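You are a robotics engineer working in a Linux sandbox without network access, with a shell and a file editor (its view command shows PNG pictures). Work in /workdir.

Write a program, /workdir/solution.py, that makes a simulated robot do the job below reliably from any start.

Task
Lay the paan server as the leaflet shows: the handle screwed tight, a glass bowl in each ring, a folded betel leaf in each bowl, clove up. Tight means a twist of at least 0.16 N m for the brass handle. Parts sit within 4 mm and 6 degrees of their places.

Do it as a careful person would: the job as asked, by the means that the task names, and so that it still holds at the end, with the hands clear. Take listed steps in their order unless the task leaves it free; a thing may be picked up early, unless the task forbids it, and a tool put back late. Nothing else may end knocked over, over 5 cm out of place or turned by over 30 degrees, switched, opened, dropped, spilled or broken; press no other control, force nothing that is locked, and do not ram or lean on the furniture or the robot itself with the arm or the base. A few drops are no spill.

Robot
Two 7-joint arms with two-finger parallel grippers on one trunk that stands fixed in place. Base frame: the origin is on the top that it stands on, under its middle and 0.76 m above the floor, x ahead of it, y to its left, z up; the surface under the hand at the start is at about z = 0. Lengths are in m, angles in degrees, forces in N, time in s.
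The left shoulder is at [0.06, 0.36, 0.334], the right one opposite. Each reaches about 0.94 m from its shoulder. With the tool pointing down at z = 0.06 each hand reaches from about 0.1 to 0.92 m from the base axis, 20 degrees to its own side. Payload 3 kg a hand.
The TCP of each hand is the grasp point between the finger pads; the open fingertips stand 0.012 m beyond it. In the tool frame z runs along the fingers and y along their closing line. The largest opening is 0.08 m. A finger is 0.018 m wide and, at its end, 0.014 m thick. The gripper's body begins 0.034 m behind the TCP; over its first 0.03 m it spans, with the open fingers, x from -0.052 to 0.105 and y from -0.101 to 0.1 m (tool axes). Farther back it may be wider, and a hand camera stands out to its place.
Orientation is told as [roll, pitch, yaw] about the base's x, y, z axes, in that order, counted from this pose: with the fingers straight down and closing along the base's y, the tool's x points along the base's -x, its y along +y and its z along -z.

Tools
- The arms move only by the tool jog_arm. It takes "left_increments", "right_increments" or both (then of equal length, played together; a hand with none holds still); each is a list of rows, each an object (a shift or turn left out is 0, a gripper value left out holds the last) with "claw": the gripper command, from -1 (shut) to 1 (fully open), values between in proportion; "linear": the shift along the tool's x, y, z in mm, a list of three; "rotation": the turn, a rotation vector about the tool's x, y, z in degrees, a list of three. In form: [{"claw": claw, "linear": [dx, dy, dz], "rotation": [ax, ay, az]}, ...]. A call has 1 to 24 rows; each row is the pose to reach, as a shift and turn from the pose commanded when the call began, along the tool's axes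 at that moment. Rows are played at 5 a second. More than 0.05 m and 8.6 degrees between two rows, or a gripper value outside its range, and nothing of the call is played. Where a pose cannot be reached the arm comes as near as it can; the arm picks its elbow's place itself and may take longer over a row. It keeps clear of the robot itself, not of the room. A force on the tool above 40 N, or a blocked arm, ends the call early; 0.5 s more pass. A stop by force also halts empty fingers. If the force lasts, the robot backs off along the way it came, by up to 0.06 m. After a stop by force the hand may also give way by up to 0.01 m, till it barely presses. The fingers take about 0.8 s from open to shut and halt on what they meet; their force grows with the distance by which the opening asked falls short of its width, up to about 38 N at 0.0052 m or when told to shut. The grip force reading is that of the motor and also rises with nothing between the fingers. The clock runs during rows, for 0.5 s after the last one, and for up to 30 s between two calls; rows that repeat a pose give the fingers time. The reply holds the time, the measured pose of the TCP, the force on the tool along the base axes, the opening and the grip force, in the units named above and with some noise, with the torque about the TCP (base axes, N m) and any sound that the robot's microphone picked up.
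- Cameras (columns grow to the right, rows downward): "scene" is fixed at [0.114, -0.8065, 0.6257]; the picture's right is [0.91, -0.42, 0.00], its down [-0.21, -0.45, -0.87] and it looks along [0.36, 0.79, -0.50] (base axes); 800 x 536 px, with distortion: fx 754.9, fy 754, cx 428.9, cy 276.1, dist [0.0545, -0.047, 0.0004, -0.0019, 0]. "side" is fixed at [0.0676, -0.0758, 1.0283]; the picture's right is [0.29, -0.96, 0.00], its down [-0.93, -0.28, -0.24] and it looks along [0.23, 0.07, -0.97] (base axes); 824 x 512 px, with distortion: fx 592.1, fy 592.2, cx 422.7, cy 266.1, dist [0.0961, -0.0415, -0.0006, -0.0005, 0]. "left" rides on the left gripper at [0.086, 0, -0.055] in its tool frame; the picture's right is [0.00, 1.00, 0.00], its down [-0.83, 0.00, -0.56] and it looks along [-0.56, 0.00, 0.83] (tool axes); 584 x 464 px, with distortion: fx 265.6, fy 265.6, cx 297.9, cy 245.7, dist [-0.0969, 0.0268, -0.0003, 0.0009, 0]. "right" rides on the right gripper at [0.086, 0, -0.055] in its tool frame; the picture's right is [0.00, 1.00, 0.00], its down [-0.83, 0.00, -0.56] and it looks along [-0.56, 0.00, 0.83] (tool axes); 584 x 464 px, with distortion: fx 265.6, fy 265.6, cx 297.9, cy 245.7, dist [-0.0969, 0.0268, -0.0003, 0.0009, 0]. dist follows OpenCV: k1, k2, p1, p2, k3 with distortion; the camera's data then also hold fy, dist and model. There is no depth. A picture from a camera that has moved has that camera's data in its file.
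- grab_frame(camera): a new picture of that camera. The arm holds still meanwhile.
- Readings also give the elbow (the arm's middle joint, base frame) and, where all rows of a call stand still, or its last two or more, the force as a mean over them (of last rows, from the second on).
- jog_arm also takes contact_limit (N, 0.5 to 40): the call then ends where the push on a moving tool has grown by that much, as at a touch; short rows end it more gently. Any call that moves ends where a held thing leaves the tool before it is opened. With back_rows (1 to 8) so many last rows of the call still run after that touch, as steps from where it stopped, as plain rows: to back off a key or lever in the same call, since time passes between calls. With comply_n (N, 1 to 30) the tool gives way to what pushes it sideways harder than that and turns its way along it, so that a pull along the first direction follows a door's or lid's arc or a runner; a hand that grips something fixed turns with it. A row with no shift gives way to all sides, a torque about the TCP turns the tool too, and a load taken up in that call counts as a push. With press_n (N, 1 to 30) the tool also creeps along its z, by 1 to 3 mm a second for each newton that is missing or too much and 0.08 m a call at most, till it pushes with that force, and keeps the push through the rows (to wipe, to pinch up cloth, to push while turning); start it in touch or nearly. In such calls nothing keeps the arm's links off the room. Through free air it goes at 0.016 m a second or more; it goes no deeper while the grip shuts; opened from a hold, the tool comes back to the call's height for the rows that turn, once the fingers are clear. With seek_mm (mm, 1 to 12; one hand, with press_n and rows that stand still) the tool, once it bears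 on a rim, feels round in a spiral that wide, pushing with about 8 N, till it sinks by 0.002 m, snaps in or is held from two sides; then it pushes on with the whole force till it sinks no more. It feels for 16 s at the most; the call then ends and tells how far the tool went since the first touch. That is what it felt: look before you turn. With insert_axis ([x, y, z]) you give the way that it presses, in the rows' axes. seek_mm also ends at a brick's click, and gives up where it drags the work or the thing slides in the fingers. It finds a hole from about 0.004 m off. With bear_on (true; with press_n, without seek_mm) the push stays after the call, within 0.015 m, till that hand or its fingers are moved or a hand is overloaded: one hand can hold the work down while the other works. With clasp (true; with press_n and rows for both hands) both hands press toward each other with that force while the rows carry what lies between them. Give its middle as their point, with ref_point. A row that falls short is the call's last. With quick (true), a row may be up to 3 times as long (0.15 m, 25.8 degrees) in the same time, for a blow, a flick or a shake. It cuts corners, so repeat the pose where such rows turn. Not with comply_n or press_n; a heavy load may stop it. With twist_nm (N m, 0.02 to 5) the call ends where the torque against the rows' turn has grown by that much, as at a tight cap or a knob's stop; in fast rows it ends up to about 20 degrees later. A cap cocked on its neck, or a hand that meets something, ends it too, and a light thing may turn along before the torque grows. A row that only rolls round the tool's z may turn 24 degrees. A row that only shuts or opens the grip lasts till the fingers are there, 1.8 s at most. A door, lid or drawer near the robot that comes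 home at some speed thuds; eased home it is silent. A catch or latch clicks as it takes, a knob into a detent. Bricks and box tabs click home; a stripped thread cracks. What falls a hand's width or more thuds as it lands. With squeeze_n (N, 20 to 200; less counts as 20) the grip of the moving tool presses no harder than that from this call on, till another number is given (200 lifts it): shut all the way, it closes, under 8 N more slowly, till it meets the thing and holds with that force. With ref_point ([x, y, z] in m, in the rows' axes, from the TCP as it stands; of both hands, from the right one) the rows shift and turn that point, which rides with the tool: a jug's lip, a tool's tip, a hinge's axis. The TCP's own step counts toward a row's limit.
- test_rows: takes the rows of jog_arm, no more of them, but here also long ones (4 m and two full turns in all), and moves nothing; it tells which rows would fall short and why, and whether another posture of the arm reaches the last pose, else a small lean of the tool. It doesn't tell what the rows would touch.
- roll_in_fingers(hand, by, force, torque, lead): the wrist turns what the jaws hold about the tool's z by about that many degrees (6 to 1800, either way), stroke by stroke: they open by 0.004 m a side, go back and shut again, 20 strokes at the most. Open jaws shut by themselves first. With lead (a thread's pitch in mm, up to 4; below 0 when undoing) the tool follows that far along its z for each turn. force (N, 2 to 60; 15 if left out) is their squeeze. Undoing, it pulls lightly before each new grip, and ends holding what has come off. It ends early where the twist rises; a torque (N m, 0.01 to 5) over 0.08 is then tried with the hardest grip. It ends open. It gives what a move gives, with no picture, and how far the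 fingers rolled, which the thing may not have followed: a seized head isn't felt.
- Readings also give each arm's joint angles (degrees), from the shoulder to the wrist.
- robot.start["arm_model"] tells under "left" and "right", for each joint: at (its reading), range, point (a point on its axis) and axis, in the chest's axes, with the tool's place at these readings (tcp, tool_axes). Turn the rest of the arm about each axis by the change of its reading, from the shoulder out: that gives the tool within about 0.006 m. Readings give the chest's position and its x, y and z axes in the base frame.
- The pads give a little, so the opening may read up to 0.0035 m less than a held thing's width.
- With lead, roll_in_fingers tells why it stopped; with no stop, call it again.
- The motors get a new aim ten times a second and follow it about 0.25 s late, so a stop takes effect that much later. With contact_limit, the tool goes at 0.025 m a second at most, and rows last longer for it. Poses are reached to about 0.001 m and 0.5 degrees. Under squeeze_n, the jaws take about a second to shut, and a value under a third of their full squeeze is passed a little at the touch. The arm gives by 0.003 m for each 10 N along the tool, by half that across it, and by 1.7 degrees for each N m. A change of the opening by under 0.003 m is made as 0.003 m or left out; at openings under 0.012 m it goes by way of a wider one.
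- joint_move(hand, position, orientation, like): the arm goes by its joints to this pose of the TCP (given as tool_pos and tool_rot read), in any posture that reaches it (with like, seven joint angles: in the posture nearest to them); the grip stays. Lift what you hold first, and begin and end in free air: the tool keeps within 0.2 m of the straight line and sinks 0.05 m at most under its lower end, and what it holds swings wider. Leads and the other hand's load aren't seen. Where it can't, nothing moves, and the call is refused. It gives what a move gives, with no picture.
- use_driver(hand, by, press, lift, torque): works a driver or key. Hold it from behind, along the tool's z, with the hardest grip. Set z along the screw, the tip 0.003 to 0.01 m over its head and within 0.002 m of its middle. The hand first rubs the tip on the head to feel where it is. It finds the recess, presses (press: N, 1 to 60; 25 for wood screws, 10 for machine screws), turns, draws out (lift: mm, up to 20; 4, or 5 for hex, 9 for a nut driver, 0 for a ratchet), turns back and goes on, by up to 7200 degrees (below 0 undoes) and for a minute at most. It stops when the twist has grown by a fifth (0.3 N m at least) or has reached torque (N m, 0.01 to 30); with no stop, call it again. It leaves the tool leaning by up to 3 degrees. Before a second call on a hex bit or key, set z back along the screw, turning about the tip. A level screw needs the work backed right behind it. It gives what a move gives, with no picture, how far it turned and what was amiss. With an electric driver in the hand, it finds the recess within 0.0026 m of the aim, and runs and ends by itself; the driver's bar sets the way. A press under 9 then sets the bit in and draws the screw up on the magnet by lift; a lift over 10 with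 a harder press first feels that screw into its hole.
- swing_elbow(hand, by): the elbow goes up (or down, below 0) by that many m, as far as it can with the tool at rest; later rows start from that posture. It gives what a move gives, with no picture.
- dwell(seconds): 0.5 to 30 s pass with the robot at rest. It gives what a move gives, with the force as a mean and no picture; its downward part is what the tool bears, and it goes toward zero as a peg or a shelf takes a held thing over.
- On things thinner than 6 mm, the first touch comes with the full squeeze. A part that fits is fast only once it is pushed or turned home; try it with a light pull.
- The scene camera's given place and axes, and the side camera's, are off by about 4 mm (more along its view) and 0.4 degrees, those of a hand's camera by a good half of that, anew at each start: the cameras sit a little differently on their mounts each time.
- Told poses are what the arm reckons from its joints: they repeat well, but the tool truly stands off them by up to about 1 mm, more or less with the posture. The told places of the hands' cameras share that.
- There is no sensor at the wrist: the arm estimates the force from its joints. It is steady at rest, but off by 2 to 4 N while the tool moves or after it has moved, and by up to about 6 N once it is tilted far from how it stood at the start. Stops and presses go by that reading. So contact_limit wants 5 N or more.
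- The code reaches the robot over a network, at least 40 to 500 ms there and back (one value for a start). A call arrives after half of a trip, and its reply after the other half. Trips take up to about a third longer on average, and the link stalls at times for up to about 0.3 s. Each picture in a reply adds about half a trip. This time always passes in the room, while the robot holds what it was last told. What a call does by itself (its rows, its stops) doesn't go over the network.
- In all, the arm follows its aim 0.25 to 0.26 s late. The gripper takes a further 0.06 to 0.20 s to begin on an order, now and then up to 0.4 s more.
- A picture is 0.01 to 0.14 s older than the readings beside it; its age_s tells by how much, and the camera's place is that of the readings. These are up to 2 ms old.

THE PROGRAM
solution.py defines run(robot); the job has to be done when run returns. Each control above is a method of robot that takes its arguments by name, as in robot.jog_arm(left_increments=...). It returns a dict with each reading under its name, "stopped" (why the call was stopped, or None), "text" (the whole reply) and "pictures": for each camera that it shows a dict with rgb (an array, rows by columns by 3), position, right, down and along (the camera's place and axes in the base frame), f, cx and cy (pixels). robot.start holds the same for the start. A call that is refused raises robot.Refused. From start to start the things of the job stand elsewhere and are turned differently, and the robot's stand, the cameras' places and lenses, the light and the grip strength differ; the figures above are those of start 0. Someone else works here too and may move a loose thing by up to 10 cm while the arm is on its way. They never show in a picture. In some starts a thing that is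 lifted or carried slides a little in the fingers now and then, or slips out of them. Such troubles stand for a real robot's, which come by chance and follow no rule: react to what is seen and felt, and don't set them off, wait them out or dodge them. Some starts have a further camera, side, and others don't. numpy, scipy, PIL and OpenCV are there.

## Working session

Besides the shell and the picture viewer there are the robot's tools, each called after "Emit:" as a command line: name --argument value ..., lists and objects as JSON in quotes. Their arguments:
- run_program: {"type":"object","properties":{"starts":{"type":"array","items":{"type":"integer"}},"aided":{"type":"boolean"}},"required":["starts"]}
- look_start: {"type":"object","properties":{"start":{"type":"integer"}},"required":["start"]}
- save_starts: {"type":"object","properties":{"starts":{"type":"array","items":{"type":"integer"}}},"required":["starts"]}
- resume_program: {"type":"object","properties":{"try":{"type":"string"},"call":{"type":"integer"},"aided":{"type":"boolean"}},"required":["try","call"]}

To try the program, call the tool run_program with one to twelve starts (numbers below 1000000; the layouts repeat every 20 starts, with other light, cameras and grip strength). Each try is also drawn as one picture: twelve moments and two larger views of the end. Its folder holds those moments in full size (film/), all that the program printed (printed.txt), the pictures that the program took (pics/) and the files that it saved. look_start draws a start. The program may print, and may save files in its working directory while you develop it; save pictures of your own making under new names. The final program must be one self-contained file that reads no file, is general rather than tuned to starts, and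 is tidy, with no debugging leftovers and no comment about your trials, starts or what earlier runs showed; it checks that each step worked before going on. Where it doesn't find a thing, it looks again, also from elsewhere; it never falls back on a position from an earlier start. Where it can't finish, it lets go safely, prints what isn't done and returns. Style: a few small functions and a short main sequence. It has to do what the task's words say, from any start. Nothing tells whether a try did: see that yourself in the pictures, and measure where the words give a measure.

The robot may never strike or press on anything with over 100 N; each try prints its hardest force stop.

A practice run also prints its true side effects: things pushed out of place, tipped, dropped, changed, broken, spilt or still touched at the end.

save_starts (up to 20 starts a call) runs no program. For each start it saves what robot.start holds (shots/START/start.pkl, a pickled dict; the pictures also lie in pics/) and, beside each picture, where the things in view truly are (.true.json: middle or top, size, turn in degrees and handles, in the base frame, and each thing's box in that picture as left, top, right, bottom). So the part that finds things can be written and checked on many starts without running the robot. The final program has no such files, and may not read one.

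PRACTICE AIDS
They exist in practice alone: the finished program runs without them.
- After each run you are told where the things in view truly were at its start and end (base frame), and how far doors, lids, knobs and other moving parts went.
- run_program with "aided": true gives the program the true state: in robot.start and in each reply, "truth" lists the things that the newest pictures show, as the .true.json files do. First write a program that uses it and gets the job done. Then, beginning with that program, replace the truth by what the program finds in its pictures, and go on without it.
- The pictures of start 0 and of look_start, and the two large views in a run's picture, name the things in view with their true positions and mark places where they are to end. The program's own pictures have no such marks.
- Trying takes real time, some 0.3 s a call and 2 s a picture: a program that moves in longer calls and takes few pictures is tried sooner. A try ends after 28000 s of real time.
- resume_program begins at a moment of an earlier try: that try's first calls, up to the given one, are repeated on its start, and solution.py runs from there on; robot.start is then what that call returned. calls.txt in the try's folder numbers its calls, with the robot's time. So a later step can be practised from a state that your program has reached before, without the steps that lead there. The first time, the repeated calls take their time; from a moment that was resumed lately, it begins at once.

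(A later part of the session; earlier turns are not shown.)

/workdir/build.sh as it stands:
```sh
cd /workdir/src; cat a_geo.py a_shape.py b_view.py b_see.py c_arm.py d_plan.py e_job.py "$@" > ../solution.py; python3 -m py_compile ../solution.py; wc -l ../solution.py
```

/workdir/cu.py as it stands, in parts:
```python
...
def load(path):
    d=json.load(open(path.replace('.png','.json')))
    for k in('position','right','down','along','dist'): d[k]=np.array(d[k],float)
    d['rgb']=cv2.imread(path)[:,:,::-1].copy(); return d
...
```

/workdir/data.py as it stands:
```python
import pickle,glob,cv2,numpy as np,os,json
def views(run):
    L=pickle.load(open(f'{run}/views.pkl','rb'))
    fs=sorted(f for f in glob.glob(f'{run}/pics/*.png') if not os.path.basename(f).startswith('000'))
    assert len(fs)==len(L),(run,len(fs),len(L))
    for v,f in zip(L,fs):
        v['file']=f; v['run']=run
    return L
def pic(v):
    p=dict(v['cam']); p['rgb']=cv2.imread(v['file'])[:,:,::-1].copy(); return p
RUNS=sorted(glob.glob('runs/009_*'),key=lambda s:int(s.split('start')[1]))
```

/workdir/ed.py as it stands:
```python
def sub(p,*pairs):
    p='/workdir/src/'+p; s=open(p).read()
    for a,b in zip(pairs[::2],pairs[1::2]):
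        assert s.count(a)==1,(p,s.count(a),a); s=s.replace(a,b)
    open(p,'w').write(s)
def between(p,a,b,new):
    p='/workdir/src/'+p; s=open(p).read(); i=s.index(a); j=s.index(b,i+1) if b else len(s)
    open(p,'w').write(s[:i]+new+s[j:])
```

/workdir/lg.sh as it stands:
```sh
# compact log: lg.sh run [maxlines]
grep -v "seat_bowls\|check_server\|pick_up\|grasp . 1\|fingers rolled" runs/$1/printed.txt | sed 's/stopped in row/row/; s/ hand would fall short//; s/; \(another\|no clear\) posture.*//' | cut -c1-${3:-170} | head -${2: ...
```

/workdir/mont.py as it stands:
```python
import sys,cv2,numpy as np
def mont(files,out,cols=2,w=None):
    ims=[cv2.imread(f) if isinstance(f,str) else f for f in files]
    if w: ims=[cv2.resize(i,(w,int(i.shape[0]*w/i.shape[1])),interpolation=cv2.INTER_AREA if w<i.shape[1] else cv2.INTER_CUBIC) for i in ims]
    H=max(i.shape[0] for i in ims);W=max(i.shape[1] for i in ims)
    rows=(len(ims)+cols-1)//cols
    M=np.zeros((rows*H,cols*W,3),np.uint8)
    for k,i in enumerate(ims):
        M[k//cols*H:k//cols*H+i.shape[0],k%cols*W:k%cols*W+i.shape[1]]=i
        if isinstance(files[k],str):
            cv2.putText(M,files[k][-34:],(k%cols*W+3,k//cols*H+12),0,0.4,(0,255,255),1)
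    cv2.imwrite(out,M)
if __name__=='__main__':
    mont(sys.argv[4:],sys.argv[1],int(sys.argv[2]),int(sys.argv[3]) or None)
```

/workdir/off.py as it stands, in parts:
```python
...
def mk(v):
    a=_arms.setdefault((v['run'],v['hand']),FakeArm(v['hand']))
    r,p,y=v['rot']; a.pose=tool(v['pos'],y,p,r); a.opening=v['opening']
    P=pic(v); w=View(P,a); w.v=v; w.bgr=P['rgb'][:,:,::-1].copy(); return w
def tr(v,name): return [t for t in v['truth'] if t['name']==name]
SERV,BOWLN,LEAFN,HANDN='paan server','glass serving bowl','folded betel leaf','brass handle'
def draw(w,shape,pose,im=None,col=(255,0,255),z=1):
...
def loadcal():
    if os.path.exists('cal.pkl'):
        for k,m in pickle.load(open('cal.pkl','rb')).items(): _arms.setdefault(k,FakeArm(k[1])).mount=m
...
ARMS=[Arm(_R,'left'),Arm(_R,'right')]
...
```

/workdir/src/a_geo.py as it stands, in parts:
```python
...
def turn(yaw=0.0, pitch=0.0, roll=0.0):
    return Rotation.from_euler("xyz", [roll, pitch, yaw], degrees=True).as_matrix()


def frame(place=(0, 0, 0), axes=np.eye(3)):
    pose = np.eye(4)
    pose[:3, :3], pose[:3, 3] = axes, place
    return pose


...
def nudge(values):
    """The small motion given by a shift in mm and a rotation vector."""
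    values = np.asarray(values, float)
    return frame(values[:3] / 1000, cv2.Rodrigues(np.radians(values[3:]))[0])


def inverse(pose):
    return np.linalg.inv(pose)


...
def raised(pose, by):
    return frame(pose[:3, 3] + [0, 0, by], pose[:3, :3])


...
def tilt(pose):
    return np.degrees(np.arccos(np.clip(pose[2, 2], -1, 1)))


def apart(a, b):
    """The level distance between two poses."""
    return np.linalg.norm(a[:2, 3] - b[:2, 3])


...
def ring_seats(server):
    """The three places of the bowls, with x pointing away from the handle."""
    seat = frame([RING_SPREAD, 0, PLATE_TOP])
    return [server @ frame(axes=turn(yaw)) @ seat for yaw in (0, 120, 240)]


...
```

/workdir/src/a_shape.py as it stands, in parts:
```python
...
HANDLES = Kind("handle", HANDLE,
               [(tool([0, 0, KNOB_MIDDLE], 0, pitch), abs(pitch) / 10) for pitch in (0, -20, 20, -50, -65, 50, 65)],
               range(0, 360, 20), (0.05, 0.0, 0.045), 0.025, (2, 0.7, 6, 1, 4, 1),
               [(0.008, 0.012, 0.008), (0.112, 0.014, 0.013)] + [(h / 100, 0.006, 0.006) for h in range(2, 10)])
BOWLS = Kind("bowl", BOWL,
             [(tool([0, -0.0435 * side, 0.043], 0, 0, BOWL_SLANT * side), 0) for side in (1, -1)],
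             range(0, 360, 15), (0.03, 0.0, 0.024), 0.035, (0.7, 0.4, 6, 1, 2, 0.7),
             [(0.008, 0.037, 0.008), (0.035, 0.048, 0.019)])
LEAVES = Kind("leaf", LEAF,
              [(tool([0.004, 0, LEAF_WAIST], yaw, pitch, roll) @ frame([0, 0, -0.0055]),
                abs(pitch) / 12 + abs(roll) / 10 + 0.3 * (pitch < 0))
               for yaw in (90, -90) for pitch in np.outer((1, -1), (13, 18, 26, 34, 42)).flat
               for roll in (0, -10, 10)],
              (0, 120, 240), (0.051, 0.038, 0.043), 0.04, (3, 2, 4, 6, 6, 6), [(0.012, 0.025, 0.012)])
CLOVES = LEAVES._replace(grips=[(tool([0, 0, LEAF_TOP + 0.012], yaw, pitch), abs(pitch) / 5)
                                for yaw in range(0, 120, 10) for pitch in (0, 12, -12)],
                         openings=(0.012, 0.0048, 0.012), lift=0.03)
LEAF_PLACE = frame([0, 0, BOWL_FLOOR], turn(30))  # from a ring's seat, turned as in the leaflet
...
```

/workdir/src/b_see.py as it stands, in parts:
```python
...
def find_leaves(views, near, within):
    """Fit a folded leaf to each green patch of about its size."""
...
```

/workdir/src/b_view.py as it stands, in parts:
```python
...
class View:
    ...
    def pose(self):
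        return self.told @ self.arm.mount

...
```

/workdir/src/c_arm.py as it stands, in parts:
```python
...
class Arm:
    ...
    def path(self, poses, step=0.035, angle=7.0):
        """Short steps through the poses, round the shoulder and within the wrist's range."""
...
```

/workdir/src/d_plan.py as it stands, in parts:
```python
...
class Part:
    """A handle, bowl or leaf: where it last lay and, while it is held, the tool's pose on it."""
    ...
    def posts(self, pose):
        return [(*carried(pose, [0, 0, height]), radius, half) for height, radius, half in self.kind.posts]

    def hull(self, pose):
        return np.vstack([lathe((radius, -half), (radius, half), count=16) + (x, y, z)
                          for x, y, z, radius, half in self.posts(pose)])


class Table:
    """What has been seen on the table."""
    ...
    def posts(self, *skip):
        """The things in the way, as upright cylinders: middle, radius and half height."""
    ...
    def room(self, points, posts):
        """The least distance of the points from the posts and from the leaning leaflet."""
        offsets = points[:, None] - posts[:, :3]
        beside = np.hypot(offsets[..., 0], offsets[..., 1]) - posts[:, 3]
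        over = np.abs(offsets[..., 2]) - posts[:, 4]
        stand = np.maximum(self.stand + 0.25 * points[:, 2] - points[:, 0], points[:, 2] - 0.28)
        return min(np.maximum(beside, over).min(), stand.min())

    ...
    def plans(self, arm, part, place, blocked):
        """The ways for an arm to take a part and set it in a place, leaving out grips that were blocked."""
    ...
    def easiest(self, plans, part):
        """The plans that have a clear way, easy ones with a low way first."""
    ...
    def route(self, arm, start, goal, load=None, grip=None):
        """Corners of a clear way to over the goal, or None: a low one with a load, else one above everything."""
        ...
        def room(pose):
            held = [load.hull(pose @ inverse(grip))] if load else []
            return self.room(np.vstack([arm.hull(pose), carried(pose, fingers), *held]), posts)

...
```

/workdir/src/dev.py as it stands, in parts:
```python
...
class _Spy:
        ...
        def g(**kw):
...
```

```bash
cd /workdir; sh build.sh dev.py; nproc; cat > t11.py <<'E'
from off import *
import time,multiprocessing
def layout(s):
    T={}
    for f in glob.glob(f'shots/{s}/**/*.true.json',recursive=True):
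        d=json.load(open(f));d=d if isinstance(d,list) else d.get('things',d)
        for t in d:
            if 'yaw' in t: T[t['name'],tuple(t['centre'])]=t
    seen=[]
    if os.path.exists(f'runs/009_start{s}'):
        V=views(f'runs/009_start{s}')
        for v in V[:2]:
            for t in v['truth']:
                if 'yaw' in t and not any(k[0]==t['name'] and np.linalg.norm(np.subtract(k[1],t['centre']))<0.01 for k in T): T[t['name'],tuple(t['centre'])]=t
        loadcal(); seen=[f.pose for f in find_leaves([mk(v) for v in V[:2]],(0.3,0),0.4) if f.match>0.7]
    T=list(T.values());g=lambda n:[t for t in T if n in t['name']]
    tb=Table(ARMS);tb.server=frame(g('paan server')[0]['centre'][:2]+[0]);tb.stand=g('leaflet')[0]['centre'][0]-0.096 if g('leaflet') else tb.server[0,3]+.243
    tb.cups=[tb.server@frame([x,y,0]) for x,y in((.11,-.39),(.165,-.31),(.075,-.305))]
    H=Part(HANDLES,frame(g('brass handle')[0]['centre'][:2]+[.008]))
    B=[Part(BOWLS,frame(t['centre'][:2]+[.008])) for t in g('glass serving bowl')]
    L=[Part(LEAVES,frame(t['centre'],turn(t['yaw']))@frame([-.004,0,-.012])) for t in g('folded betel')][:3]
    for l in L:
        for p in seen:
            if apart(p,l.pose)<0.015 and tilt(p)>15: l.pose=p
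    return tb,H,B,L
def one(a):
    s,seed=a;tb,H,B,L=layout(s);o=f'{s}: ';t0=time.time();tb.parts=[H]+B+L
    if seed:
        rg=np.random.default_rng(seed*100+s)
        for p in (B[rg.integers(3)],L[rg.integers(3)],H):
            for _ in range(50):
                q=frame(turn(rg.uniform(0,360))@[rg.uniform(.04,.1),0,0])@p.pose
                if tb.room(p.hull(q),tb.posts(p))>0.005: p.pose=q;break
    B.sort(key=lambda p:p.pose[0,3]);L.sort(key=lambda p:p.pose[0,3])
    def do(p,places):
        for pl in sorted(places,key=lambda q:-abs(q[1,3]-p.pose[1,3])):
            P=next(tb.easiest([x for a in ARMS for x in tb.plans(a,p,pl,[])],p),None)
            if P: break
        places[:]=[q for q in places if q is not pl]
        if not P: r=' NONE%s%s'%(p.kind.name[0],p.pose[:2,3].round(2))
        else:
            c,a,pick,put,grip=P;rt=tb.route(a,raised(pick,0.03),raised(put,p.kind.lift),p,grip)
            r=' %s%s%.1f/%d/h%d'%(p.kind.name[0],a.hand[0].upper(),c,180-tilt(put),1000*(rt[0]@inverse(grip))[2,3])
        p.pose=pl;return r
    o+=do(H,[raised(tb.server,0.019)]);S=ring_seats(tb.server)
    for b in B: o+=do(b,S)
    S=[raised(x@LEAF_PLACE,.025) for x in ring_seats(tb.server)]
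    for b in L: o+=do(b,S)
    if not seed and s%4==0:
        for l in L: tb.parts.remove(l)
        for x in ring_seats(tb.server): o+=do(Part(CLOVES,x@LEAF_PLACE@nudge([4,2,0,0,0,12])),[x@LEAF_PLACE])
    return o+' %.0fs'%(time.time()-t0)
if __name__=='__main__':
    with multiprocessing.Pool(min(os.cpu_count(),8)) as P:
        for o in P.imap(one,[(s,int(sys.argv[1])) for s in range(20)]): print(o,flush=True)
E
OMP_NUM_THREADS=1 timeout 550 python3 t11.py 0
```

```text
1245 ../solution.py
2
0:  hL0.0/0/h44 bR1.4/12/h50 bR1.1/12/h51 bR1.1/12/h51 lL3.0/17/h87 lL2.1/17/h87 lR4.2/13/h87 lL2.2/0/h92 lR2.2/0/h92 lR2.2/0/h92 7s
1:  hR0.0/0/h44 bR2.3/12/h50 bR1.1/12/h51 bR1.1/12/h51 lL7.2/13/h87 lL2.6/17/h87 lL2.0/17/h87 5s
2:  hL0.0/0/h44 bR2.3/12/h50 bR1.1/12/h51 bR1.1/12/h51 lL5.3/13/h87 lL2.4/13/h87 lL2.1/17/h87 5s
3:  hR0.0/0/h44 bR1.6/12/h50 bR1.2/12/h51 bR1.1/12/h51 lR2.8/17/h87 lR2.9/13/h87 lR3.6/18/h88 6s
4:  hR0.0/0/h44 bR1.8/12/h50 bR1.2/12/h51 bR1.1/12/h51 lR3.8/17/h87 lL2.1/17/h87 lL2.5/17/h87 lL2.2/0/h92 lR2.2/0/h92 lR2.2/0/h92 8s
5:  hR0.0/0/h44 bR1.8/12/h50 bR1.2/12/h51 bR1.7/12/h51 lR2.7/17/h87 lR2.1/17/h87 lR2.7/17/h87 6s
6:  hL0.0/0/h43 bR1.5/12/h50 bR1.1/12/h51 bR1.1/12/h51 lL9.5/35/h88 lL3.1/17/h87 lL2.3/17/h87 5s
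7:  hL0.1/0/h44 bR1.2/12/h50 bR1.1/12/h51 bR1.1/12/h51 lR5.0/17/h87 lL2.0/17/h87 lL5.1/20/h86 4s
8:  hR0.0/0/h44 bR1.5/12/h50 bR1.1/12/h51 bR1.1/12/h51 lL5.2/13/h87 lL2.1/17/h87 lL2.9/17/h87 lL2.2/0/h92 lR2.3/0/h92 lL2.2/0/h92 7s
9:  hL0.0/0/h43 bR1.5/12/h51 bR1.1/12/h51 bR1.1/12/h51 lR5.0/17/h87 lL2.0/17/h87 lL2.5/17/h87 6s
10:  hR0.0/0/h44 bR1.8/12/h50 bR1.2/12/h51 bR1.7/12/h51 lR7.9/16/h89 lL2.0/17/h87 lL2.7/17/h87 6s
11:  hR0.0/0/h44 bR1.8/12/h50 bR1.2/12/h51 bR1.7/12/h51 lR2.8/17/h87 lL4.2/17/h87 lL2.5/17/h87 7s
12:  hL0.0/0/h44 bR1.5/12/h51 bR1.1/12/h51 bR1.1/12/h51 lL7.8/16/h109 lL2.2/17/h87 lR2.1/17/h87 lL2.2/0/h92 lR2.2/0/h92 lR2.2/0/h92 8s
13:  hL0.0/0/h44 bR2.3/12/h50 bR1.1/12/h51 bR1.1/12/h51 lL9.9/34/h167 lR2.1/17/h87 lL5.9/17/h87 5s
14:  hL0.0/0/h44 bR1.6/12/h50 bR1.1/12/h51 bR1.1/12/h51 lL5.6/13/h87 lL2.9/13/h87 lL2.2/17/h87 3s
15:  hL0.0/0/h44 bR1.4/12/h50 bR1.1/12/h51 bR1.1/12/h51 lL3.6/17/h87 lR4.2/13/h87 lR3.0/13/h87 4s
16:  hR0.0/0/h44 bR1.7/12/h50 bR1.2/12/h51 bR1.6/12/h51 lR2.6/17/h87 lL2.7/17/h87 lL2.0/17/h87 lL2.2/0/h92 lR2.3/0/h92 lR2.2/0/h92 8s
17:  hR0.0/0/h44 bR1.4/12/h50 bR1.1/12/h51 bL1.1/12/h51 lL2.6/13/h107 lL2.1/17/h87 lL2.6/17/h87 5s
18:  hL0.0/0/h44 bR1.4/12/h50 bR1.1/12/h51 bR1.1/12/h51 lL3.8/17/h87 lL2.1/17/h87 lL2.6/17/h87 5s
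19:  hR0.0/0/h44 bR1.6/12/h50 bR1.2/12/h51 bR1.1/12/h51 lR3.0/17/h87 lR3.4/13/h87 lR2.2/17/h87 6s
```

```bash
cd /workdir; python3 - <<'E'
from ed import *
sub('dev.py',"_LOG=[]\n","""_LOG=[]
import builtins as _b
def print(*a):
    with open('log.txt','a') as f: _b.print(*a,file=f)
    if not str(a[0]).startswith(' '): _b.print(*a)
""")
E
sed -i 's#runs/$1/printed.txt#runs/$1/log.txt#' lg.sh; sh build.sh dev.py
```

```text
1249 ../solution.py
```

Emit:
run_program --starts '[33,26,30,32]' --aided true

```text
start 33: the program ran to its end; ended at 631 s after 363 calls; force stops 0; side effects: none; picture: runs/016_start33/film.png
truly, at the start (base frame, m): paan server middle [0.255, 0.005, 0.016], turned -90.0 degrees; glass serving bowl middle [0.187, 0.2, 0.035], turned -90.0 degrees; folded betel leaf middle [0.14, -0.244, 0.018], turned 49.0 degrees; glass serving bowl middle [0.305, 0.2, 0.035], turned -50.0 degrees; folded betel leaf middle [0.433, -0.048, 0.012], turned 155.0 degrees; glass serving bowl middle [0.423, 0.2, 0.035], turned -10.0 degrees; folded betel leaf middle [0.329, -0.189, 0.02], turned 29.0 degrees; brass handle middle [0.405, -0.185, 0.071], turned -90.0 degrees; leaflet middle [0.603, -0.031, 0.133], turned -90.0 degrees; lid middle [0.55, -0.43, 0.093], turned -102.0 degrees; honey jar middle [0.55, -0.43, 0.048], turned -102.0 degrees; steel cup of cardamom pods middle [0.365, -0.385, 0.02], turned -90.0 degrees; lid middle [0.51, -0.6, 0.059], turned -12.0 degrees; steel cup of rock sugar middle [0.42, -0.305, 0.02], turned -90.0 degrees; food box middle [0.51, -0.6, 0.03], turned -12.0 degrees; steel cup of fennel seeds middle [0.33, -0.3, 0.02], turned -90.0 degrees
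truly, at the end (base frame, m): paan server middle [0.255, 0.005, 0.016], turned -90.0 degrees; glass serving bowl middle [0.222, -0.049, 0.043], turned 90.0 degrees; folded betel leaf middle [0.14, -0.244, 0.018], turned 49.0 degrees; glass serving bowl middle [0.316, 0.005, 0.043], turned -65.0 degrees; folded betel leaf middle [0.314, 0.014, 0.034], turned 83.0 degrees; glass serving bowl middle [0.221, 0.06, 0.043], turned 2.0 degrees; folded betel leaf middle [0.226, 0.065, 0.033], turned 34.0 degrees; brass handle middle [0.255, 0.005, 0.082], turned -50.0 degrees; leaf board middle [0.29, -0.185, 0.01], turned -90.0 degrees; steel cup of fennel seeds middle [0.33, -0.3, 0.02], turned -90.0 degrees; steel cup of cardamom pods middle [0.365, -0.385, 0.02], turned -90.0 degrees; steel cup of rock sugar middle [0.42, -0.305, 0.02], turned -90.0 degrees; lid middle [0.51, -0.6, 0.059], turned -12.0 degrees; side plate middle [0.26, -0.585, 0.01], turned -90.0 degrees; food box middle [0.51, -0.6, 0.03], turned -12.0 degrees; lid middle [0.55, -0.43, 0.093], turned -102.0 degrees
Setback: neither hand can get the leaf to its place
Setback: neither hand can get the leaf to its place
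Setback: neither hand can get the leaf to its place
Setback: the fingers met something beside the leaf
Setback: the left hand did not get there (out of reach)
Setback: the left hand did not get there (out of reach)
Setback: the left hand did not get there (out of reach)
Setback: the left hand did not get there (out of reach)
Setback: the left hand did not get there (out of reach)
Setback: the left hand did not get there (out of reach)
Setback: the left hand did not get there (out of reach)
Not done: a leaf in each bowl
END calls 363 pics 64 clock 631.1 real 633

start 26: the program ran to its end; ended at 942 s after 441 calls; force stops 0; side effects: none; picture: runs/016_start26/film.png
truly, at the start (base frame, m): paan server middle [0.295, 0.004, 0.016], turned -89.0 degrees; glass serving bowl middle [0.187, 0.2, 0.035], turned -90.0 degrees; folded betel leaf middle [0.152, -0.255, 0.015], turned -40.0 degrees; glass serving bowl middle [0.305, 0.2, 0.035], turned -50.0 degrees; folded betel leaf middle [0.27, -0.198, 0.02], turned 86.0 degrees; glass serving bowl middle [0.423, 0.2, 0.035], turned -10.0 degrees; folded betel leaf middle [0.351, -0.215, 0.02], turned -28.0 degrees; brass handle middle [0.42, -0.188, 0.071], turned -90.0 degrees; leaflet middle [0.593, -0.03, 0.133], turned -90.0 degrees; lid middle [0.55, -0.43, 0.093], turned -102.0 degrees; lid middle [0.51, -0.6, 0.059], turned -12.0 degrees; steel cup of cardamom pods middle [0.365, -0.385, 0.02], turned -90.0 degrees; honey jar middle [0.55, -0.43, 0.048], turned -102.0 degrees; food box middle [0.51, -0.6, 0.03], turned -12.0 degrees; side plate middle [0.26, -0.585, 0.01], turned -90.0 degrees; steel cup of rock sugar middle [0.42, -0.305, 0.02], turned -90.0 degrees
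truly, at the end (base frame, m): paan server middle [0.294, 0.004, 0.016], turned -89.0 degrees; glass serving bowl middle [0.263, -0.05, 0.043], turned -178.0 degrees; folded betel leaf middle [0.152, -0.255, 0.015], turned -40.0 degrees; glass serving bowl middle [0.356, 0.004, 0.043], turned -64.0 degrees; folded betel leaf middle [0.259, 0.061, 0.033], turned 143.0 degrees; glass serving bowl middle [0.26, 0.056, 0.043], turned -9.0 degrees; folded betel leaf middle [0.357, -0.002, 0.033], turned -75.0 degrees; brass handle middle [0.294, 0.004, 0.082], turned -50.0 degrees; lid middle [0.51, -0.6, 0.059], turned -12.0 degrees; side plate middle [0.26, -0.585, 0.01], turned -90.0 degrees; napkin middle [0.26, 0.635, 0.002], its own corners [[0.183, 0.703, 0.001], [0.182, 0.697, 0.002], [0.187, 0.698, 0.003], [0.189, 0.7, 0.004]], 27% lying open; food box middle [0.51, -0.6, 0.03], turned -12.0 degrees; lid middle [0.55, -0.43, 0.093], turned -102.0 degrees; fresh betel leaf middle [0.349, 0.444, 0.005], its own corners [[0.291, 0.461, 0.004], [0.306, 0.402, 0.006], [0.362, 0.412, 0.005], [0.345, 0.479, 0.004]], 100% lying open; steel thali middle [0.32, 0.41, 0.012], turned -90.0 degrees; steel cup of cardamom pods middle [0.365, -0.385, 0.02], turned -90.0 degrees
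Setback: neither hand can get the leaf to its place
Setback: neither hand can get the leaf to its place
Setback: the leaf is not in the fingers
Setback: neither hand can get the leaf to its place
Setback: the leaf is not where it was expected
Setback: the leaf is not where it was expected
Setback: neither hand can get the leaf to its place
Setback: neither hand can get the leaf to its place
Setback: neither hand can get the leaf to its place
Setback: neither hand can get the leaf to its place
Not done: a leaf in each bowl
END calls 441 pics 112 clock 942.0 real 875

start 30: the program ran to its end; ended at 1108 s after 528 calls; force stops 0; side effects: none; picture: runs/016_start30/film.png
truly, at the start (base frame, m): paan server middle [0.305, 0.155, 0.016], turned -90.0 degrees; glass serving bowl middle [0.237, 0.35, 0.035], turned -90.0 degrees; folded betel leaf middle [0.199, -0.08, 0.02], turned -104.0 degrees; glass serving bowl middle [0.355, 0.35, 0.035], turned -50.0 degrees; folded betel leaf middle [0.309, -0.015, 0.02], turned 87.0 degrees; glass serving bowl middle [0.473, 0.35, 0.035], turned -10.0 degrees; folded betel leaf middle [0.182, -0.004, 0.015], turned -132.0 degrees; brass handle middle [0.472, -0.035, 0.071], turned -91.0 degrees; lid middle [0.6, -0.28, 0.093], turned -102.0 degrees; leaflet middle [0.65, 0.108, 0.133], turned -91.0 degrees; honey jar middle [0.6, -0.28, 0.048], turned -102.0 degrees; bowl board middle [0.355, 0.35, 0.004], turned -90.0 degrees; glass bowl middle [0.664, 0.402, 0.027], turned -1.0 degrees; folded betel leaf piece middle [0.659, 0.403, 0.011], its own corners [[0.652, 0.39, 0.011], [0.651, 0.391, 0.014], [0.672, 0.414, 0.017], [0.675, 0.414, 0.016]], 53% lying open; pale betel leaf piece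 middle [0.672, 0.391, 0.005], its own corners [[0.666, 0.386, 0.005], [0.665, 0.389, 0.005], [0.676, 0.398, 0.005], [0.679, 0.396, 0.006]], 100% lying open; rolled betel leaf piece middle [0.658, 0.421, 0.011], its own corners [[0.646, 0.413, 0.007], [0.644, 0.414, 0.009], [0.668, 0.433, 0.017], [0.671, 0.43, 0.013]], 37% lying open
truly, at the end (base frame, m): paan server middle [0.305, 0.155, 0.016], turned -90.0 degrees; glass serving bowl middle [0.273, 0.099, 0.043], turned -105.0 degrees; folded betel leaf middle [0.265, 0.2, 0.03], turned -32.0 degrees; glass serving bowl middle [0.366, 0.156, 0.043], turned -54.0 degrees; folded betel leaf middle [0.372, 0.158, 0.033], turned 31.0 degrees; glass serving bowl middle [0.272, 0.208, 0.043], turned -27.0 degrees; folded betel leaf middle [0.267, 0.1, 0.033], turned 145.0 degrees; brass handle middle [0.305, 0.155, 0.082], turned -72.0 degrees; fresh betel leaf middle [0.399, 0.594, 0.005], its own corners [[0.341, 0.611, 0.004], [0.356, 0.552, 0.006], [0.412, 0.562, 0.005], [0.395, 0.629, 0.004]], 100% lying open; steel thali middle [0.37, 0.56, 0.012], turned -90.0 degrees; fresh betel leaf middle [0.321, 0.555, 0.005], its own corners [[0.297, 0.498, 0.004], [0.355, 0.504, 0.005], [0.324, 0.62, 0.004], [0.321, 0.62, 0.004]], 100% lying open; fresh betel leaf middle [0.397, 0.516, 0.005], its own corners [[0.359, 0.555, 0.005], [0.345, 0.506, 0.006], [0.402, 0.49, 0.005], [0.416, 0.537, 0.004]], 100% lying open; side plate middle [0.31, -0.435, 0.01], turned -90.0 degrees; lid middle [0.56, -0.45, 0.059], turned -12.0 degrees; steel tumbler middle [0.615, 0.515, 0.049], turned -90.0 degrees; food box middle [0.56, -0.45, 0.03], turned -12.0 degrees
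Setback: the right hand did not get there (out of reach)
Setback: neither hand can get the leaf to its place
Setback: neither hand can get the leaf to its place
Setback: the right hand did not get there (out of reach)
Setback: a bowl shows no leaf with its clove up
Setback: a leaf is not in sight
Setback: a bowl shows no leaf with its clove up
Setback: a bowl shows no leaf with its clove up
Setback: a leaf is not in sight
Setback: a bowl shows no leaf with its clove up
Not done: a leaf in each bowl
END calls 528 pics 135 clock 1108.1 real 1061

start 32: the program ran to its end; ended at 910 s after 427 calls; force stops 1, the hardest at 47 N; side effects: server paan1 broken; picture: runs/016_start32/film.png
truly, at the start (base frame, m): paan server middle [0.32, 0.054, 0.016], turned -89.0 degrees; glass serving bowl middle [0.237, 0.25, 0.035], turned -90.0 degrees; folded betel leaf middle [0.181, -0.143, 0.015], turned -122.0 degrees; glass serving bowl middle [0.355, 0.25, 0.035], turned -50.0 degrees; folded betel leaf middle [0.264, -0.117, 0.02], turned 109.0 degrees; glass serving bowl middle [0.473, 0.25, 0.035], turned -10.0 degrees; folded betel leaf middle [0.347, -0.141, 0.02], turned -135.0 degrees; brass handle middle [0.47, -0.138, 0.071], turned -90.0 degrees; leaflet middle [0.645, 0.036, 0.133], turned -89.0 degrees; lid middle [0.6, -0.38, 0.093], turned -102.0 degrees; honey jar middle [0.6, -0.38, 0.048], turned -102.0 degrees; steel cup of rock sugar middle [0.47, -0.255, 0.02], turned -90.0 degrees; steel cup of cardamom pods middle [0.415, -0.335, 0.02], turned -90.0 degrees; glass bowl middle [0.688, 0.312, 0.027], turned 0.0 degrees; steel cup of fennel seeds middle [0.38, -0.25, 0.02], turned -90.0 degrees; folded betel leaf piece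 middle [0.683, 0.312, 0.011], its own corners [[0.676, 0.299, 0.011], [0.676, 0.3, 0.014], [0.696, 0.324, 0.017], [0.699, 0.324, 0.016]], 51% lying open
truly, at the end (base frame, m): paan server middle [0.425, 0.159, 0.016], turned -169.0 degrees; glass serving bowl middle [0.365, 0.18, 0.043], turned 129.0 degrees; folded betel leaf middle [0.468, 0.198, 0.033], turned -178.0 degrees; glass serving bowl middle [0.429, 0.087, 0.049], turned -158.0 degrees; folded betel leaf middle [0.431, 0.09, 0.037], turned -110.0 degrees; glass serving bowl middle [0.474, 0.199, 0.043], turned -74.0 degrees; folded betel leaf middle [0.379, 0.182, 0.034], turned 4.0 degrees; brass handle middle [0.425, 0.159, 0.082], turned -149.0 degrees; side plate middle [0.31, -0.535, 0.01], turned -90.0 degrees; napkin middle [0.308, 0.689, 0.002], its own corners [[0.228, 0.754, 0.001], [0.228, 0.747, 0.002], [0.233, 0.749, 0.003], [0.234, 0.751, 0.004]], 27% lying open; fresh betel leaf middle [0.403, 0.542, 0.005], its own corners [[0.344, 0.553, 0.004], [0.364, 0.495, 0.006], [0.418, 0.51, 0.005], [0.396, 0.576, 0.004]], 100% lying open; steel thali middle [0.377, 0.506, 0.012], turned -84.0 degrees; lid middle [0.56, -0.55, 0.059], turned -12.0 degrees; fresh betel leaf middle [0.329, 0.495, 0.005], its own corners [[0.311, 0.437, 0.004], [0.367, 0.448, 0.005], [0.326, 0.56, 0.004], [0.323, 0.56, 0.004]], 100% lying open; fresh betel leaf middle [0.408, 0.465, 0.005], its own corners [[0.367, 0.499, 0.005], [0.358, 0.449, 0.006], [0.416, 0.439, 0.005], [0.425, 0.488, 0.004]], 100% lying open; food box middle [0.56, -0.55, 0.03], turned -12.0 degrees
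Setback: the server has moved
Setback: the server has moved
Setback: the left hand did not get there (stopped in row 16 (left hand): the force on the tool changed by as much as was asked; the commanded pose now lies on the row's line, as far along as the tool got)
Setback: neither hand can get the bowl to its place
Setback: neither hand can get the bowl to its place
Setback: neither hand can get the bowl to its place
Setback: neither hand can get the bowl to its place
Setback: neither hand can get the bowl to its place
Setback: neither hand can get the bowl to its place
Setback: neither hand can get the bowl to its place
Not done: a bowl in each ring, a leaf in each bowl
END calls 427 pics 112 clock 909.6 real 915
```

```bash
cd /workdir; sh lg.sh 016_start32 300 200 | awk '/lay_leaf/{f=1} f' | head -50; grep -B1 "server has moved" runs/016_start32/log.txt; cat runs/016_start32/log.txt | grep check_server | tail -n 14 | head -8
```

```text
 fit 125 lay_leaf l 2 m0.96 leaf [ 192 -139    5] t32.9 err [ 2.3  0.4 -0.5] T31 y0.9
 clove 125 True yaw 114.8 leaf [ 192 -139    5] t32.9 err [ 2.3  0.4 -0.5] T31 y0.9
 fit 129 grasp l 3 m0.95 leaf [ 192 -139    5] t31.7 err [ 2.4  0.3 -0.4] T31 y0.4
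 grip 132 l 0.038 -> 0.0389 2.1 [ 0.1832 -0.1361  0.02  ] [3.7, 15.7, -154.7] [0.3, -1.4, 0.8]
 fit 135 held l 1 m0.64 leaf [ 188 -144   30] t22.5 err [-0.3 -2.1 -4.3] T31 y-5.7
 fit 139 held l 1 m0.64 leaf [290 107  87] t1.9 err [ 1.7  0.5 -0.3] T3 y-0.2
 grip 142 l 0.043 -> 0.0426 0.0 [0.2876 0.111  0.0627] [-9.9, -13.2, -119.0] [-1.1, -0.6, -0.9]
 fit 151 lay_leaf l 2 m1.00 leaf [ 266 -121    7] t1.4 err [ 1.   0.2 -0.7] T0 y0.4
 clove 151 True yaw 109.4 leaf [ 266 -121    7] t1.4 err [ 1.   0.2 -0.7] T0 y0.4
 fit 155 grasp l 3 m1.00 leaf [ 267 -121    7] t2.7 err [ 1.1  0.1 -0.7] T0 y0.6
 grip 158 l 0.038 -> 0.0386 2.0 [ 0.2702 -0.123   0.0238] [1.8, 16.1, -99.8] [-0.8, -0.4, -0.1]
 fit 161 held l 1 m0.89 leaf [ 267 -122   36] t3.5 err [ 1.8 -0.7 -2.3] T0 y0.6
 fit 163 held l 1 m0.86 leaf [384  54  87] t0.6 err [ 1.8  0.2 -1.8] T3 y0.2
 grip 166 l 0.043 -> 0.0434 0.0 [0.3872 0.054  0.0605] [0.5, 18.0, -58.3] [0.9, -0.5, -0.2]
 fit 175 lay_leaf l 2 m1.00 leaf [ 351 -138    7] t0.4 err [ 1.6  0.4 -0.9] T0 y0.2
 clove 175 True yaw 105.2 leaf [ 351 -138    7] t0.4 err [ 1.6  0.4 -0.9] T0 y0.2
 fit 179 grasp l 3 m1.00 leaf [ 351 -138    8] t2.0 err [1.5 0.6 0.1] T0 y0.2
 grip 182 l 0.038 -> 0.0389 2.5 [ 0.3553 -0.1401  0.025 ] [0.6, 16.2, -104.6] [0.3, -1.6, -1.3]
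 fit 185 held l 1 m0.86 leaf [ 352 -140   36] t3.3 err [ 2.   0.2 -1. ] T0 y0.0
 fit 187 held l 1 m0.86 leaf [290  -1  86] t1.4 err [ 1.7  0.2 -1.4] T3 y-1.1
 grip 190 l 0.043 -> 0.0437 0.1 [ 0.293  -0.0018  0.0647] [0.5, 18.0, -57.9] [-0.1, -0.5, 0.4]
 clove 199 True yaw 12.3 leaf [385  51  22] t2.8 err [0.7 0.6 1.2] T0 y-0.7
 fit 203 grasp l 3 m0.95 leaf [384  51  22] t2.5 err [0.7 0.8 1.1] T0 y-0.7
 grip 206 l 0.0048 -> 0.0056 0.0 [0.3841 0.0517 0.0537] [-1.7, -1.6, -37.7] [-0.3, -0.2, -1.0]
 grip 208 l 0.0118 -> 0.0115 0.0 [0.384  0.0517 0.0537] [-1.7, -1.6, -37.7] [-0.2, -0.1, -1.1]
 grip 209 l 0.0045 -> 0.0048 1.8 [0.3841 0.0517 0.0537] [-1.7, -1.6, -37.7] [0.0, 0.3, -1.0]
   stop 212 row 1 (left hand): the force on the too rows 1 from [0.3838, 0.0536, 0.0594] [-11.8, 4.9, 21.4] to [0.3842, 0.0544, 0.0609] [-1.2, 1.6, 2.7] 0.0048 2.1
   call 213 t 482.4 ['stops so far: 1, the hardest at 47 N']
 grip 213 l 0.012 -> 0.0115 0.0 [0.3832 0.0533 0.0606] [0.3, 2.6, -137.3] [-1.4, -0.6, 4.5]
   call 214 t 483.9 ['stops so far: 1, the hardest at 47 N']
   call 216 t 489.7 ['stops so far: 1, the hardest at 47 N']
   call 217 t 490.6 ['stops so far: 1, the hardest at 47 N']
   call 218 t 491.9 ['stops so far: 1, the hardest at 47 N']
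   call 221 t 496.1 ['stops so far: 1, the hardest at 47 N']
   call 222 t 497.5 ['stops so far: 1, the hardest at 47 N']
Setback: the server has moved
   call 224 t 498.8 ['stops so far: 1, the hardest at 47 N']
   call 225 t 503.2 ['stops so far: 1, the hardest at 47 N']
   call 227 t 505.3 ['stops so far: 1, the hardest at 47 N']
   call 229 t 509.0 ['stops so far: 1, the hardest at 47 N']
   call 230 t 514.1 ['stops so far: 1, the hardest at 47 N']
   call 231 t 518.0 ['stops so far: 1, the hardest at 47 N']
   call 233 t 520.4 ['stops so far: 1, the hardest at 47 N']
 survey 234 7.2s stand 0.691 cups 2 [('h', 354, 127, 17, 1), ('l', 306, 114, 23, 36), ('l', 402, 81, 18, 3), ('l', 368, 186, 20, 2), ('b', 403, 83, 16, 0), ('b', 295, 104, 16, 0), ('b', 368, 188, 16, 
   call 236 t 530.1 ['stops so far: 1, the hardest at 47 N']
   call 239 t 535.0 ['stops so far: 1, the hardest at 47 N']
   call 242 t 538.5 ['stops so far: 1, the hardest at 47 N']
   call 243 t 542.2 ['stops so far: 1, the hardest at 47 N']
 fit 244 grasp r 3 m0.91 bowl [403  83  16] t0.4 err [0.5 0.4 0.1] T0
   call 245 t 543.8 ['stops so far: 1, the hardest at 47 N']
 fit 223 check_server l 2 m0.24 server [343  62   0] t0.0 err [-12.4 -64.5   0. ] T0
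Setback: the server has moved
--
 fit 300 check_server r 2 m0.30 server [372 117   0] t0.0 err [-52.6 -42.2   0. ] T0
Setback: the server has moved
 fit 199 check_server l 2 m0.53 server [322  55   0] t0.0 err [1.8 0.9 0. ] T0
 fit 223 check_server l 2 m0.24 server [343  62   0] t0.0 err [-12.4 -64.5   0. ] T0
 fit 240 check_server r 2 m0.79 server [355 126   0] t0.0 err [0.2 0.2 0. ] T0
 fit 253 check_server r 1 m0.35 server [356 125   0] t0.0 err [ 1.1 -0.8  0. ] T0
 fit 263 check_server r 2 m0.75 server [355 126   0] t0.0 err [ 0.5 -0.2  0. ] T0
 fit 271 check_server r 2 m0.54 server [356 125   0] t0.0 err [ 1.  -0.8  0. ] T0
 fit 300 check_server r 2 m0.30 server [372 117   0] t0.0 err [-52.6 -42.2   0. ] T0
 fit 330 check_server r 2 m0.70 server [425 160   0] t0.0 err [-0.   0.6  0. ] T0
```

View /workdir/runs/016_start32/film.png

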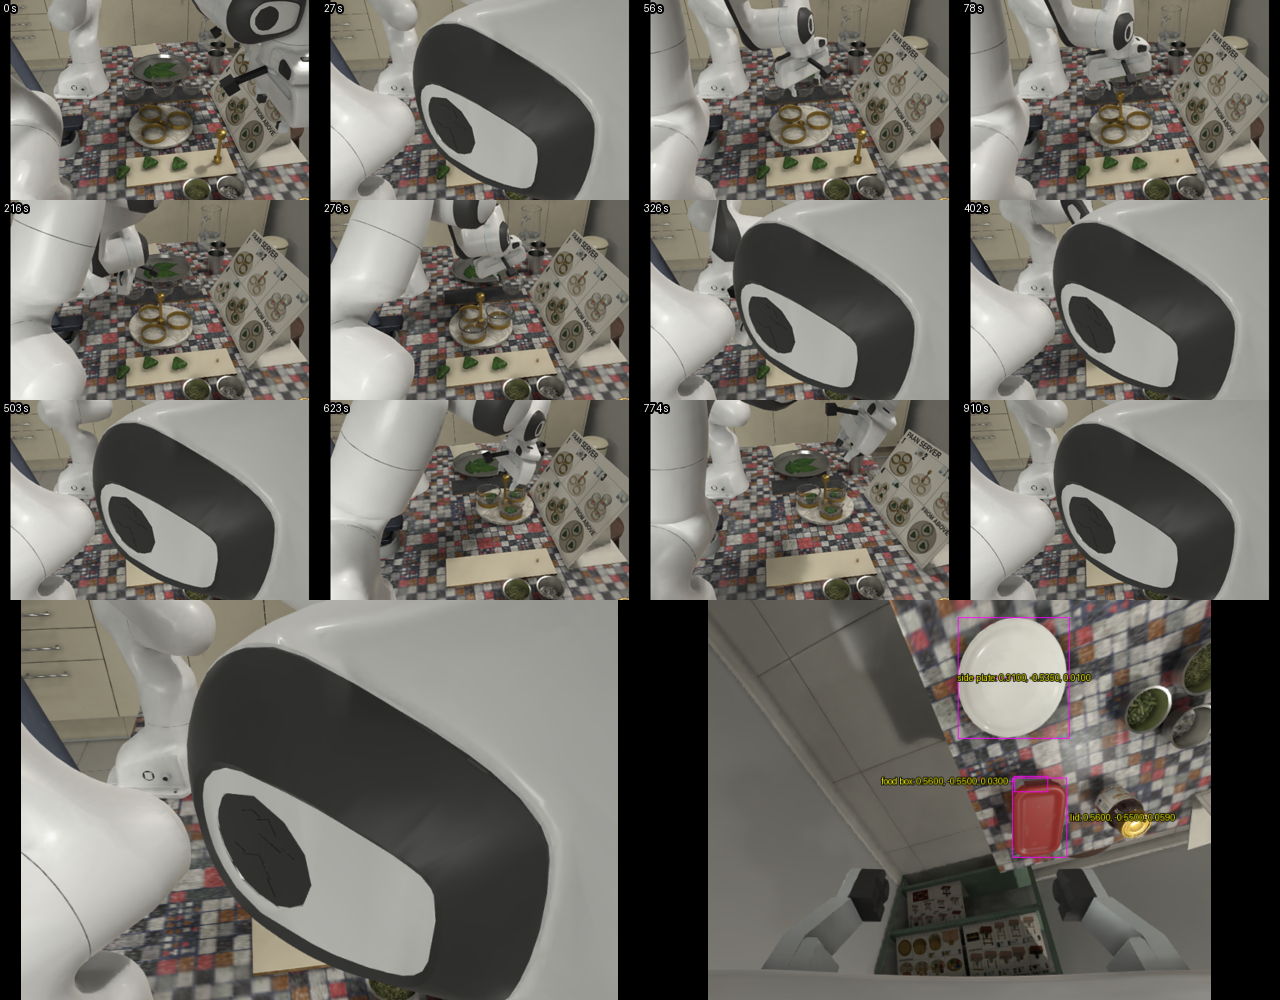

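```bash
cd /workdir; sed -i 's/fingers rolled"/fingers rolled\\|stops so far"/' lg.sh; sh lg.sh 016_start30 300 170 | awk '/lay_leaf|Setback/{f=1} f' | head -64; grep -B3 -m1 Setback runs/016_start30/log.txt | cut -c1-250
```

```text
Setback: the right hand did not get there (out of reach)
   call 65 t 227.8 ['right hand out of reach, approached as far as the arm can: row 1 (row 1: the arm would meet the other arm; short by 0.014 m and 0.0 degrees)']
 fit 66 held r 1 m0.56 bowl [225 298  52] t1.2 err [-1.4  0.4  2. ] T1
 fit 69 held r 1 m0.89 bowl [236 350  45] t0.9 err [-0.9  0.4  1.6] T0
 grip 72 r 0.024 -> 0.0239 0.1 [0.2672 0.3196 0.0508] [-13.8, -1.5, -134.8] [1.5, 0.6, 1.0]
 survey 84 6.6s stand 0.554 cups 3 [('h', 305, 154, 17, 0), ('l', 200, -76, 9, 3), ('l', 309, -18, 9, 8), ('l', 191, -3, 5, 34), ('b', 235, 351, 8, 0), ('b', 473, 351, 8,
   test: right: row 8, 9, 10, 11, 12, 13, 14, 15, 16 (row 8: joint 7 at its end (1 is at the shoulder); short by 0.028 m and 71.0 degrees
   test: right: row 8, 9, 10, 11, 12, 13, 14, 15, 16, 17 (row 8: joint 7 at its end (1 is at the shoulder); short by 0.028 m and 71.0 degrees
   test: right: row 8, 9, 10, 11, 12, 13, 14, 15, 16, 17 (row 8: joint 7 at its end (1 is at the shoulder); short by 0.028 m and 71.0 degrees
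   test: right: row 8, 9, 10, 11, 12, 13, 14, 15, 16, 17 (row 8: joint 7 at its end (1 is at the shoulder); short by 0.028 m and 71.0 degrees
   test: right: row 15, 16, 17, 18 (row 15: the arm would meet the other arm; short by 0.019 m and 139.0 degrees
   test: right: row 15, 16, 17 (row 15: the arm would meet the robot's body; short by 0.018 m and 107.0 degrees
 fit 97 grasp r 5 m0.87 bowl [235 350   9] t0.4 err [-1.1 -0.4  0.9] T0
 grip 100 r 0.0 -> 0.0044 34.3 [0.2652 0.3187 0.0516] [13.2, -0.3, 45.1] [0.4, 1.1, 2.6]
 fit 103 held r 1 m0.59 bowl [234 349  38] t0.3 err [-2.  -0.3  0.9] T1
 fit 106 held r 1 m0.58 bowl [271 101  52] t0.9 err [-0.8  1.3  2.4] T1
   stop 108 row 10 (right hand): the force on the t rows 11 from [0.2937, 0.0623, 0.0936] [1.2, 2.5, -0.6] to [0.2936, 0.0631, 0.0608] [0.9, 1.7, -0.5] 0.0044 33.5
 grip 109 r 0.024 -> 0.0242 0.0 [0.2937 0.0631 0.0605] [12.7, 0.3, 29.7] [0.6, 1.7, 0.7]
 fit 111 seat_bowl r 1 m0.86 bowl [271 101  16] t0.0 err [-1.5  0.5  0.4] T0
 fit 116 grasp r 5 m0.79 bowl [354 348  11] t0.4 err [-0.5 -1.4  2.6] T0
 grip 119 r 0.0 -> 0.0044 34.0 [0.3549 0.3058 0.0551] [-12.4, -0.7, -179.8] [0.1, 2.2, 3.4]
 fit 122 held r 1 m0.72 bowl [350 348  40] t5.3 err [-3.2  0.2  4.2] T2
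 fit 124 held r 1 m0.55 bowl [376 157  49] t7.9 err [1.9 1.4 1.3] T5
   stop 126 row 10 (right hand): the force on the t rows 11 from [0.3669, 0.1117, 0.0942] [1.3, 1.4, -0.8] to [0.3666, 0.1124, 0.0643] [0.2, 1.5, 1.9] 0.0044 34.0
 grip 127 r 0.024 -> 0.0242 0.0 [0.3672 0.1112 0.0642] [-13.1, 4.4, 178.4] [0.5, 1.0, 1.8]
 fit 129 seat_bowl r 1 m0.75 bowl [369 155  16] t0.0 err [-1.7  0.4 -0.7] T2
 fit 134 grasp r 5 m0.87 bowl [472 349  10] t0.2 err [-0.9 -1.1  1.8] T0
 grip 137 r 0.0 -> 0.0042 34.0 [0.442  0.3178 0.0529] [-13.2, 0.3, 135.1] [1.7, 0.9, 2.5]
 fit 140 held r 1 m0.93 bowl [471 350  38] t2.0 err [-1.6  0.5  1.4] T1
 fit 143 held r 1 m0.87 bowl [273 211  50] t0.7 err [-0.2  0.8 -0.1] T1
   stop 145 row 11 (right hand): the force on the t rows 11 from [0.2341, 0.1871, 0.0961] [0.8, 2.4, -0.3] to [0.2341, 0.1879, 0.0611] [0.5, 0.7, 0.2] 0.0042 34.3
 grip 146 r 0.024 -> 0.0242 0.1 [0.2341 0.1879 0.0611] [-13.3, 1.4, 119.4] [0.6, 1.2, 0.3]
 fit 148 seat_bowl r 1 m0.60 bowl [271 207  16] t0.0 err [-0.9 -0.6 -0.1] T0
 fit 162 lay_leaf r 2 m0.97 leaf [191  -4   6] t35.1 err [-0.3  0.4  0. ] T34 y-0.5
 clove 162 True yaw 105.0 leaf [191  -4   6] t35.1 err [-0.3  0.4  0. ] T34 y-0.5
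Setback: neither hand can get the leaf to its place
 survey 172 7.3s stand 0.554 cups 3 [('h', 304, 154, 19, 0), ('l', 200, -76, 8, 5), ('l', 309, -18, 9, 7), ('l', 191, -3, 4, 32), ('b', 272, 101, 16, 0), ('b', 369, 156, 
 fit 182 grasp l 3 m0.86 bowl [371 154  16] t0.9 err [-0.4 -0.3 -0.8] T2
 grip 185 l 0.0 -> 0.0044 34.3 [0.4008 0.1857 0.0593] [-12.5, -1.3, -44.6] [0.0, -1.6, 0.6]
 fit 188 held l 1 m0.62 bowl [373 154  50] t5.0 err [0.9 0.4 3.4] T2
 fit 190 held l 1 m0.78 bowl [369 154  54] t3.7 err [ 0.6 -1.   2.7] T1
   stop 192 row 10 (left hand): the force on the to rows 11 from [0.3987, 0.1834, 0.0905] [0.4, -0.6, -1.5] to [0.3989, 0.184, 0.0587] [0.1, -1.1, -1.3] 0.0044 34.3
 grip 193 l 0.024 -> 0.0244 0.0 [0.3989 0.184  0.0587] [-13.8, 3.4, -45.9] [-0.1, -1.1, 0.0]
 fit 195 seat_bowl l 1 m0.85 bowl [366 156  16] t0.0 err [-0.4 -0.3  0.4] T0
 fit 209 lay_leaf l 2 m0.91 leaf [191  -5   6] t34.4 err [ 0.2 -0.3  0.2] T34 y-2.2
 clove 209 True yaw 97.1 leaf [191  -5   6] t34.4 err [ 0.2 -0.3  0.2] T34 y-2.2
Setback: neither hand can get the leaf to its place
 survey 220 7.2s stand 0.555 cups 3 [('h', 304, 154, 19, 0), ('l', 200, -76, 9, 4), ('l', 309, -18, 9, 8), ('l', 190, -3, 4, 32), ('b', 365, 156, 16, 0), ('b', 272, 100, 
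 fit 236 lay_leaf l 2 m1.00 leaf [199 -77   6] t1.6 err [-0.9 -0.8 -1. ] T0 y-0.5
 clove 236 True yaw 15.5 leaf [199 -77   6] t1.6 err [-0.9 -0.8 -1. ] T0 y-0.5
   test: right: row 12, 13 (row 12: the arm would meet the robot's body; short by 0.02 m and 91.0 degrees
 fit 243 grasp r 3 m0.96 leaf [199 -76   8] t2.7 err [-1.3 -0.2  0.5] T0 y-0.0
 grip 246 r 0.038 -> 0.0385 3.0 [ 0.1968 -0.0719  0.0245] [1.2, 15.4, 46.2] [0.3, 0.5, 2.1]
 fit 249 held r 1 m0.86 leaf [199 -74  36] t3.2 err [-1.4  1.6 -1.3] T0 y-0.9
   call 250 t 584.6 ['right hand out of reach, approached as far as the arm can: row 15 (row 15: the arm would meet the other arm; short by 0.004 m and 1.0 degrees)']
Setback: the right hand did not get there (out of reach)
 fit 252 held r 1 m0.81 leaf [183 124 123] t1.3 err [-1.6  0.  -0.6] T3 y-0.1
 fit 255 held r 1 m0.86 leaf [199 -75  47] t4.5 err [-0.7  1.8 -1.6] T2 y-0.8
 grip 258 r 0.043 -> 0.0432 0.0 [ 0.1969 -0.0745  0.0263] [2.3, 16.5, 47.3] [0.0, 1.5, 0.6]
 survey 269 7.6s stand 0.554 cups 3 [('h', 305, 154, 20, 0), ('l', 308, -18, 9, 6), ('l', 199, -78, 9, 6), ('l', 191, -3, 5, 33), ('b', 272, 100, 16, 0), ('b', 365, 156, 
 fit 283 lay_leaf l 2 m0.99 leaf [198 -79   6] t1.4 err [-0.8 -0.9 -1.1] T0 y-0.4
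 clove 283 True yaw 16.6 leaf [198 -79   6] t1.4 err [-0.8 -0.9 -1.1] T0 y-0.4
 fit 291 grasp r 3 m0.98 leaf [198 -78   8] t2.3 err [-1.2 -0.3  0.7] T0 y-0.1
   stop 294 row 1 (right hand): the held thing left rows 1 from [0.1962, -0.0743, 0.0254] [1.4, 2.5, 1.1] to [0.1963, -0.0745, 0.0255] [1.8, 2.3, 0.6] 0.0367 4.3
 grip 60 r 0.0 -> 0.0042 34.0 [0.2672 0.3196 0.0522] [-13.3, -1.0, -134.9] [0.3, 0.8, 1.5]
 fit 63 held r 1 m0.81 bowl [237 350  39] t0.9 err [0.4 0.5 1.7] T1
   call 64 t 226.9 ['right hand out of reach, approached as far as the arm can: row 13 (row 13: the arm would meet the other arm; short by 0.008 m and 7.0 degrees)']
Setback: the right hand did not get there (out of reach)
```

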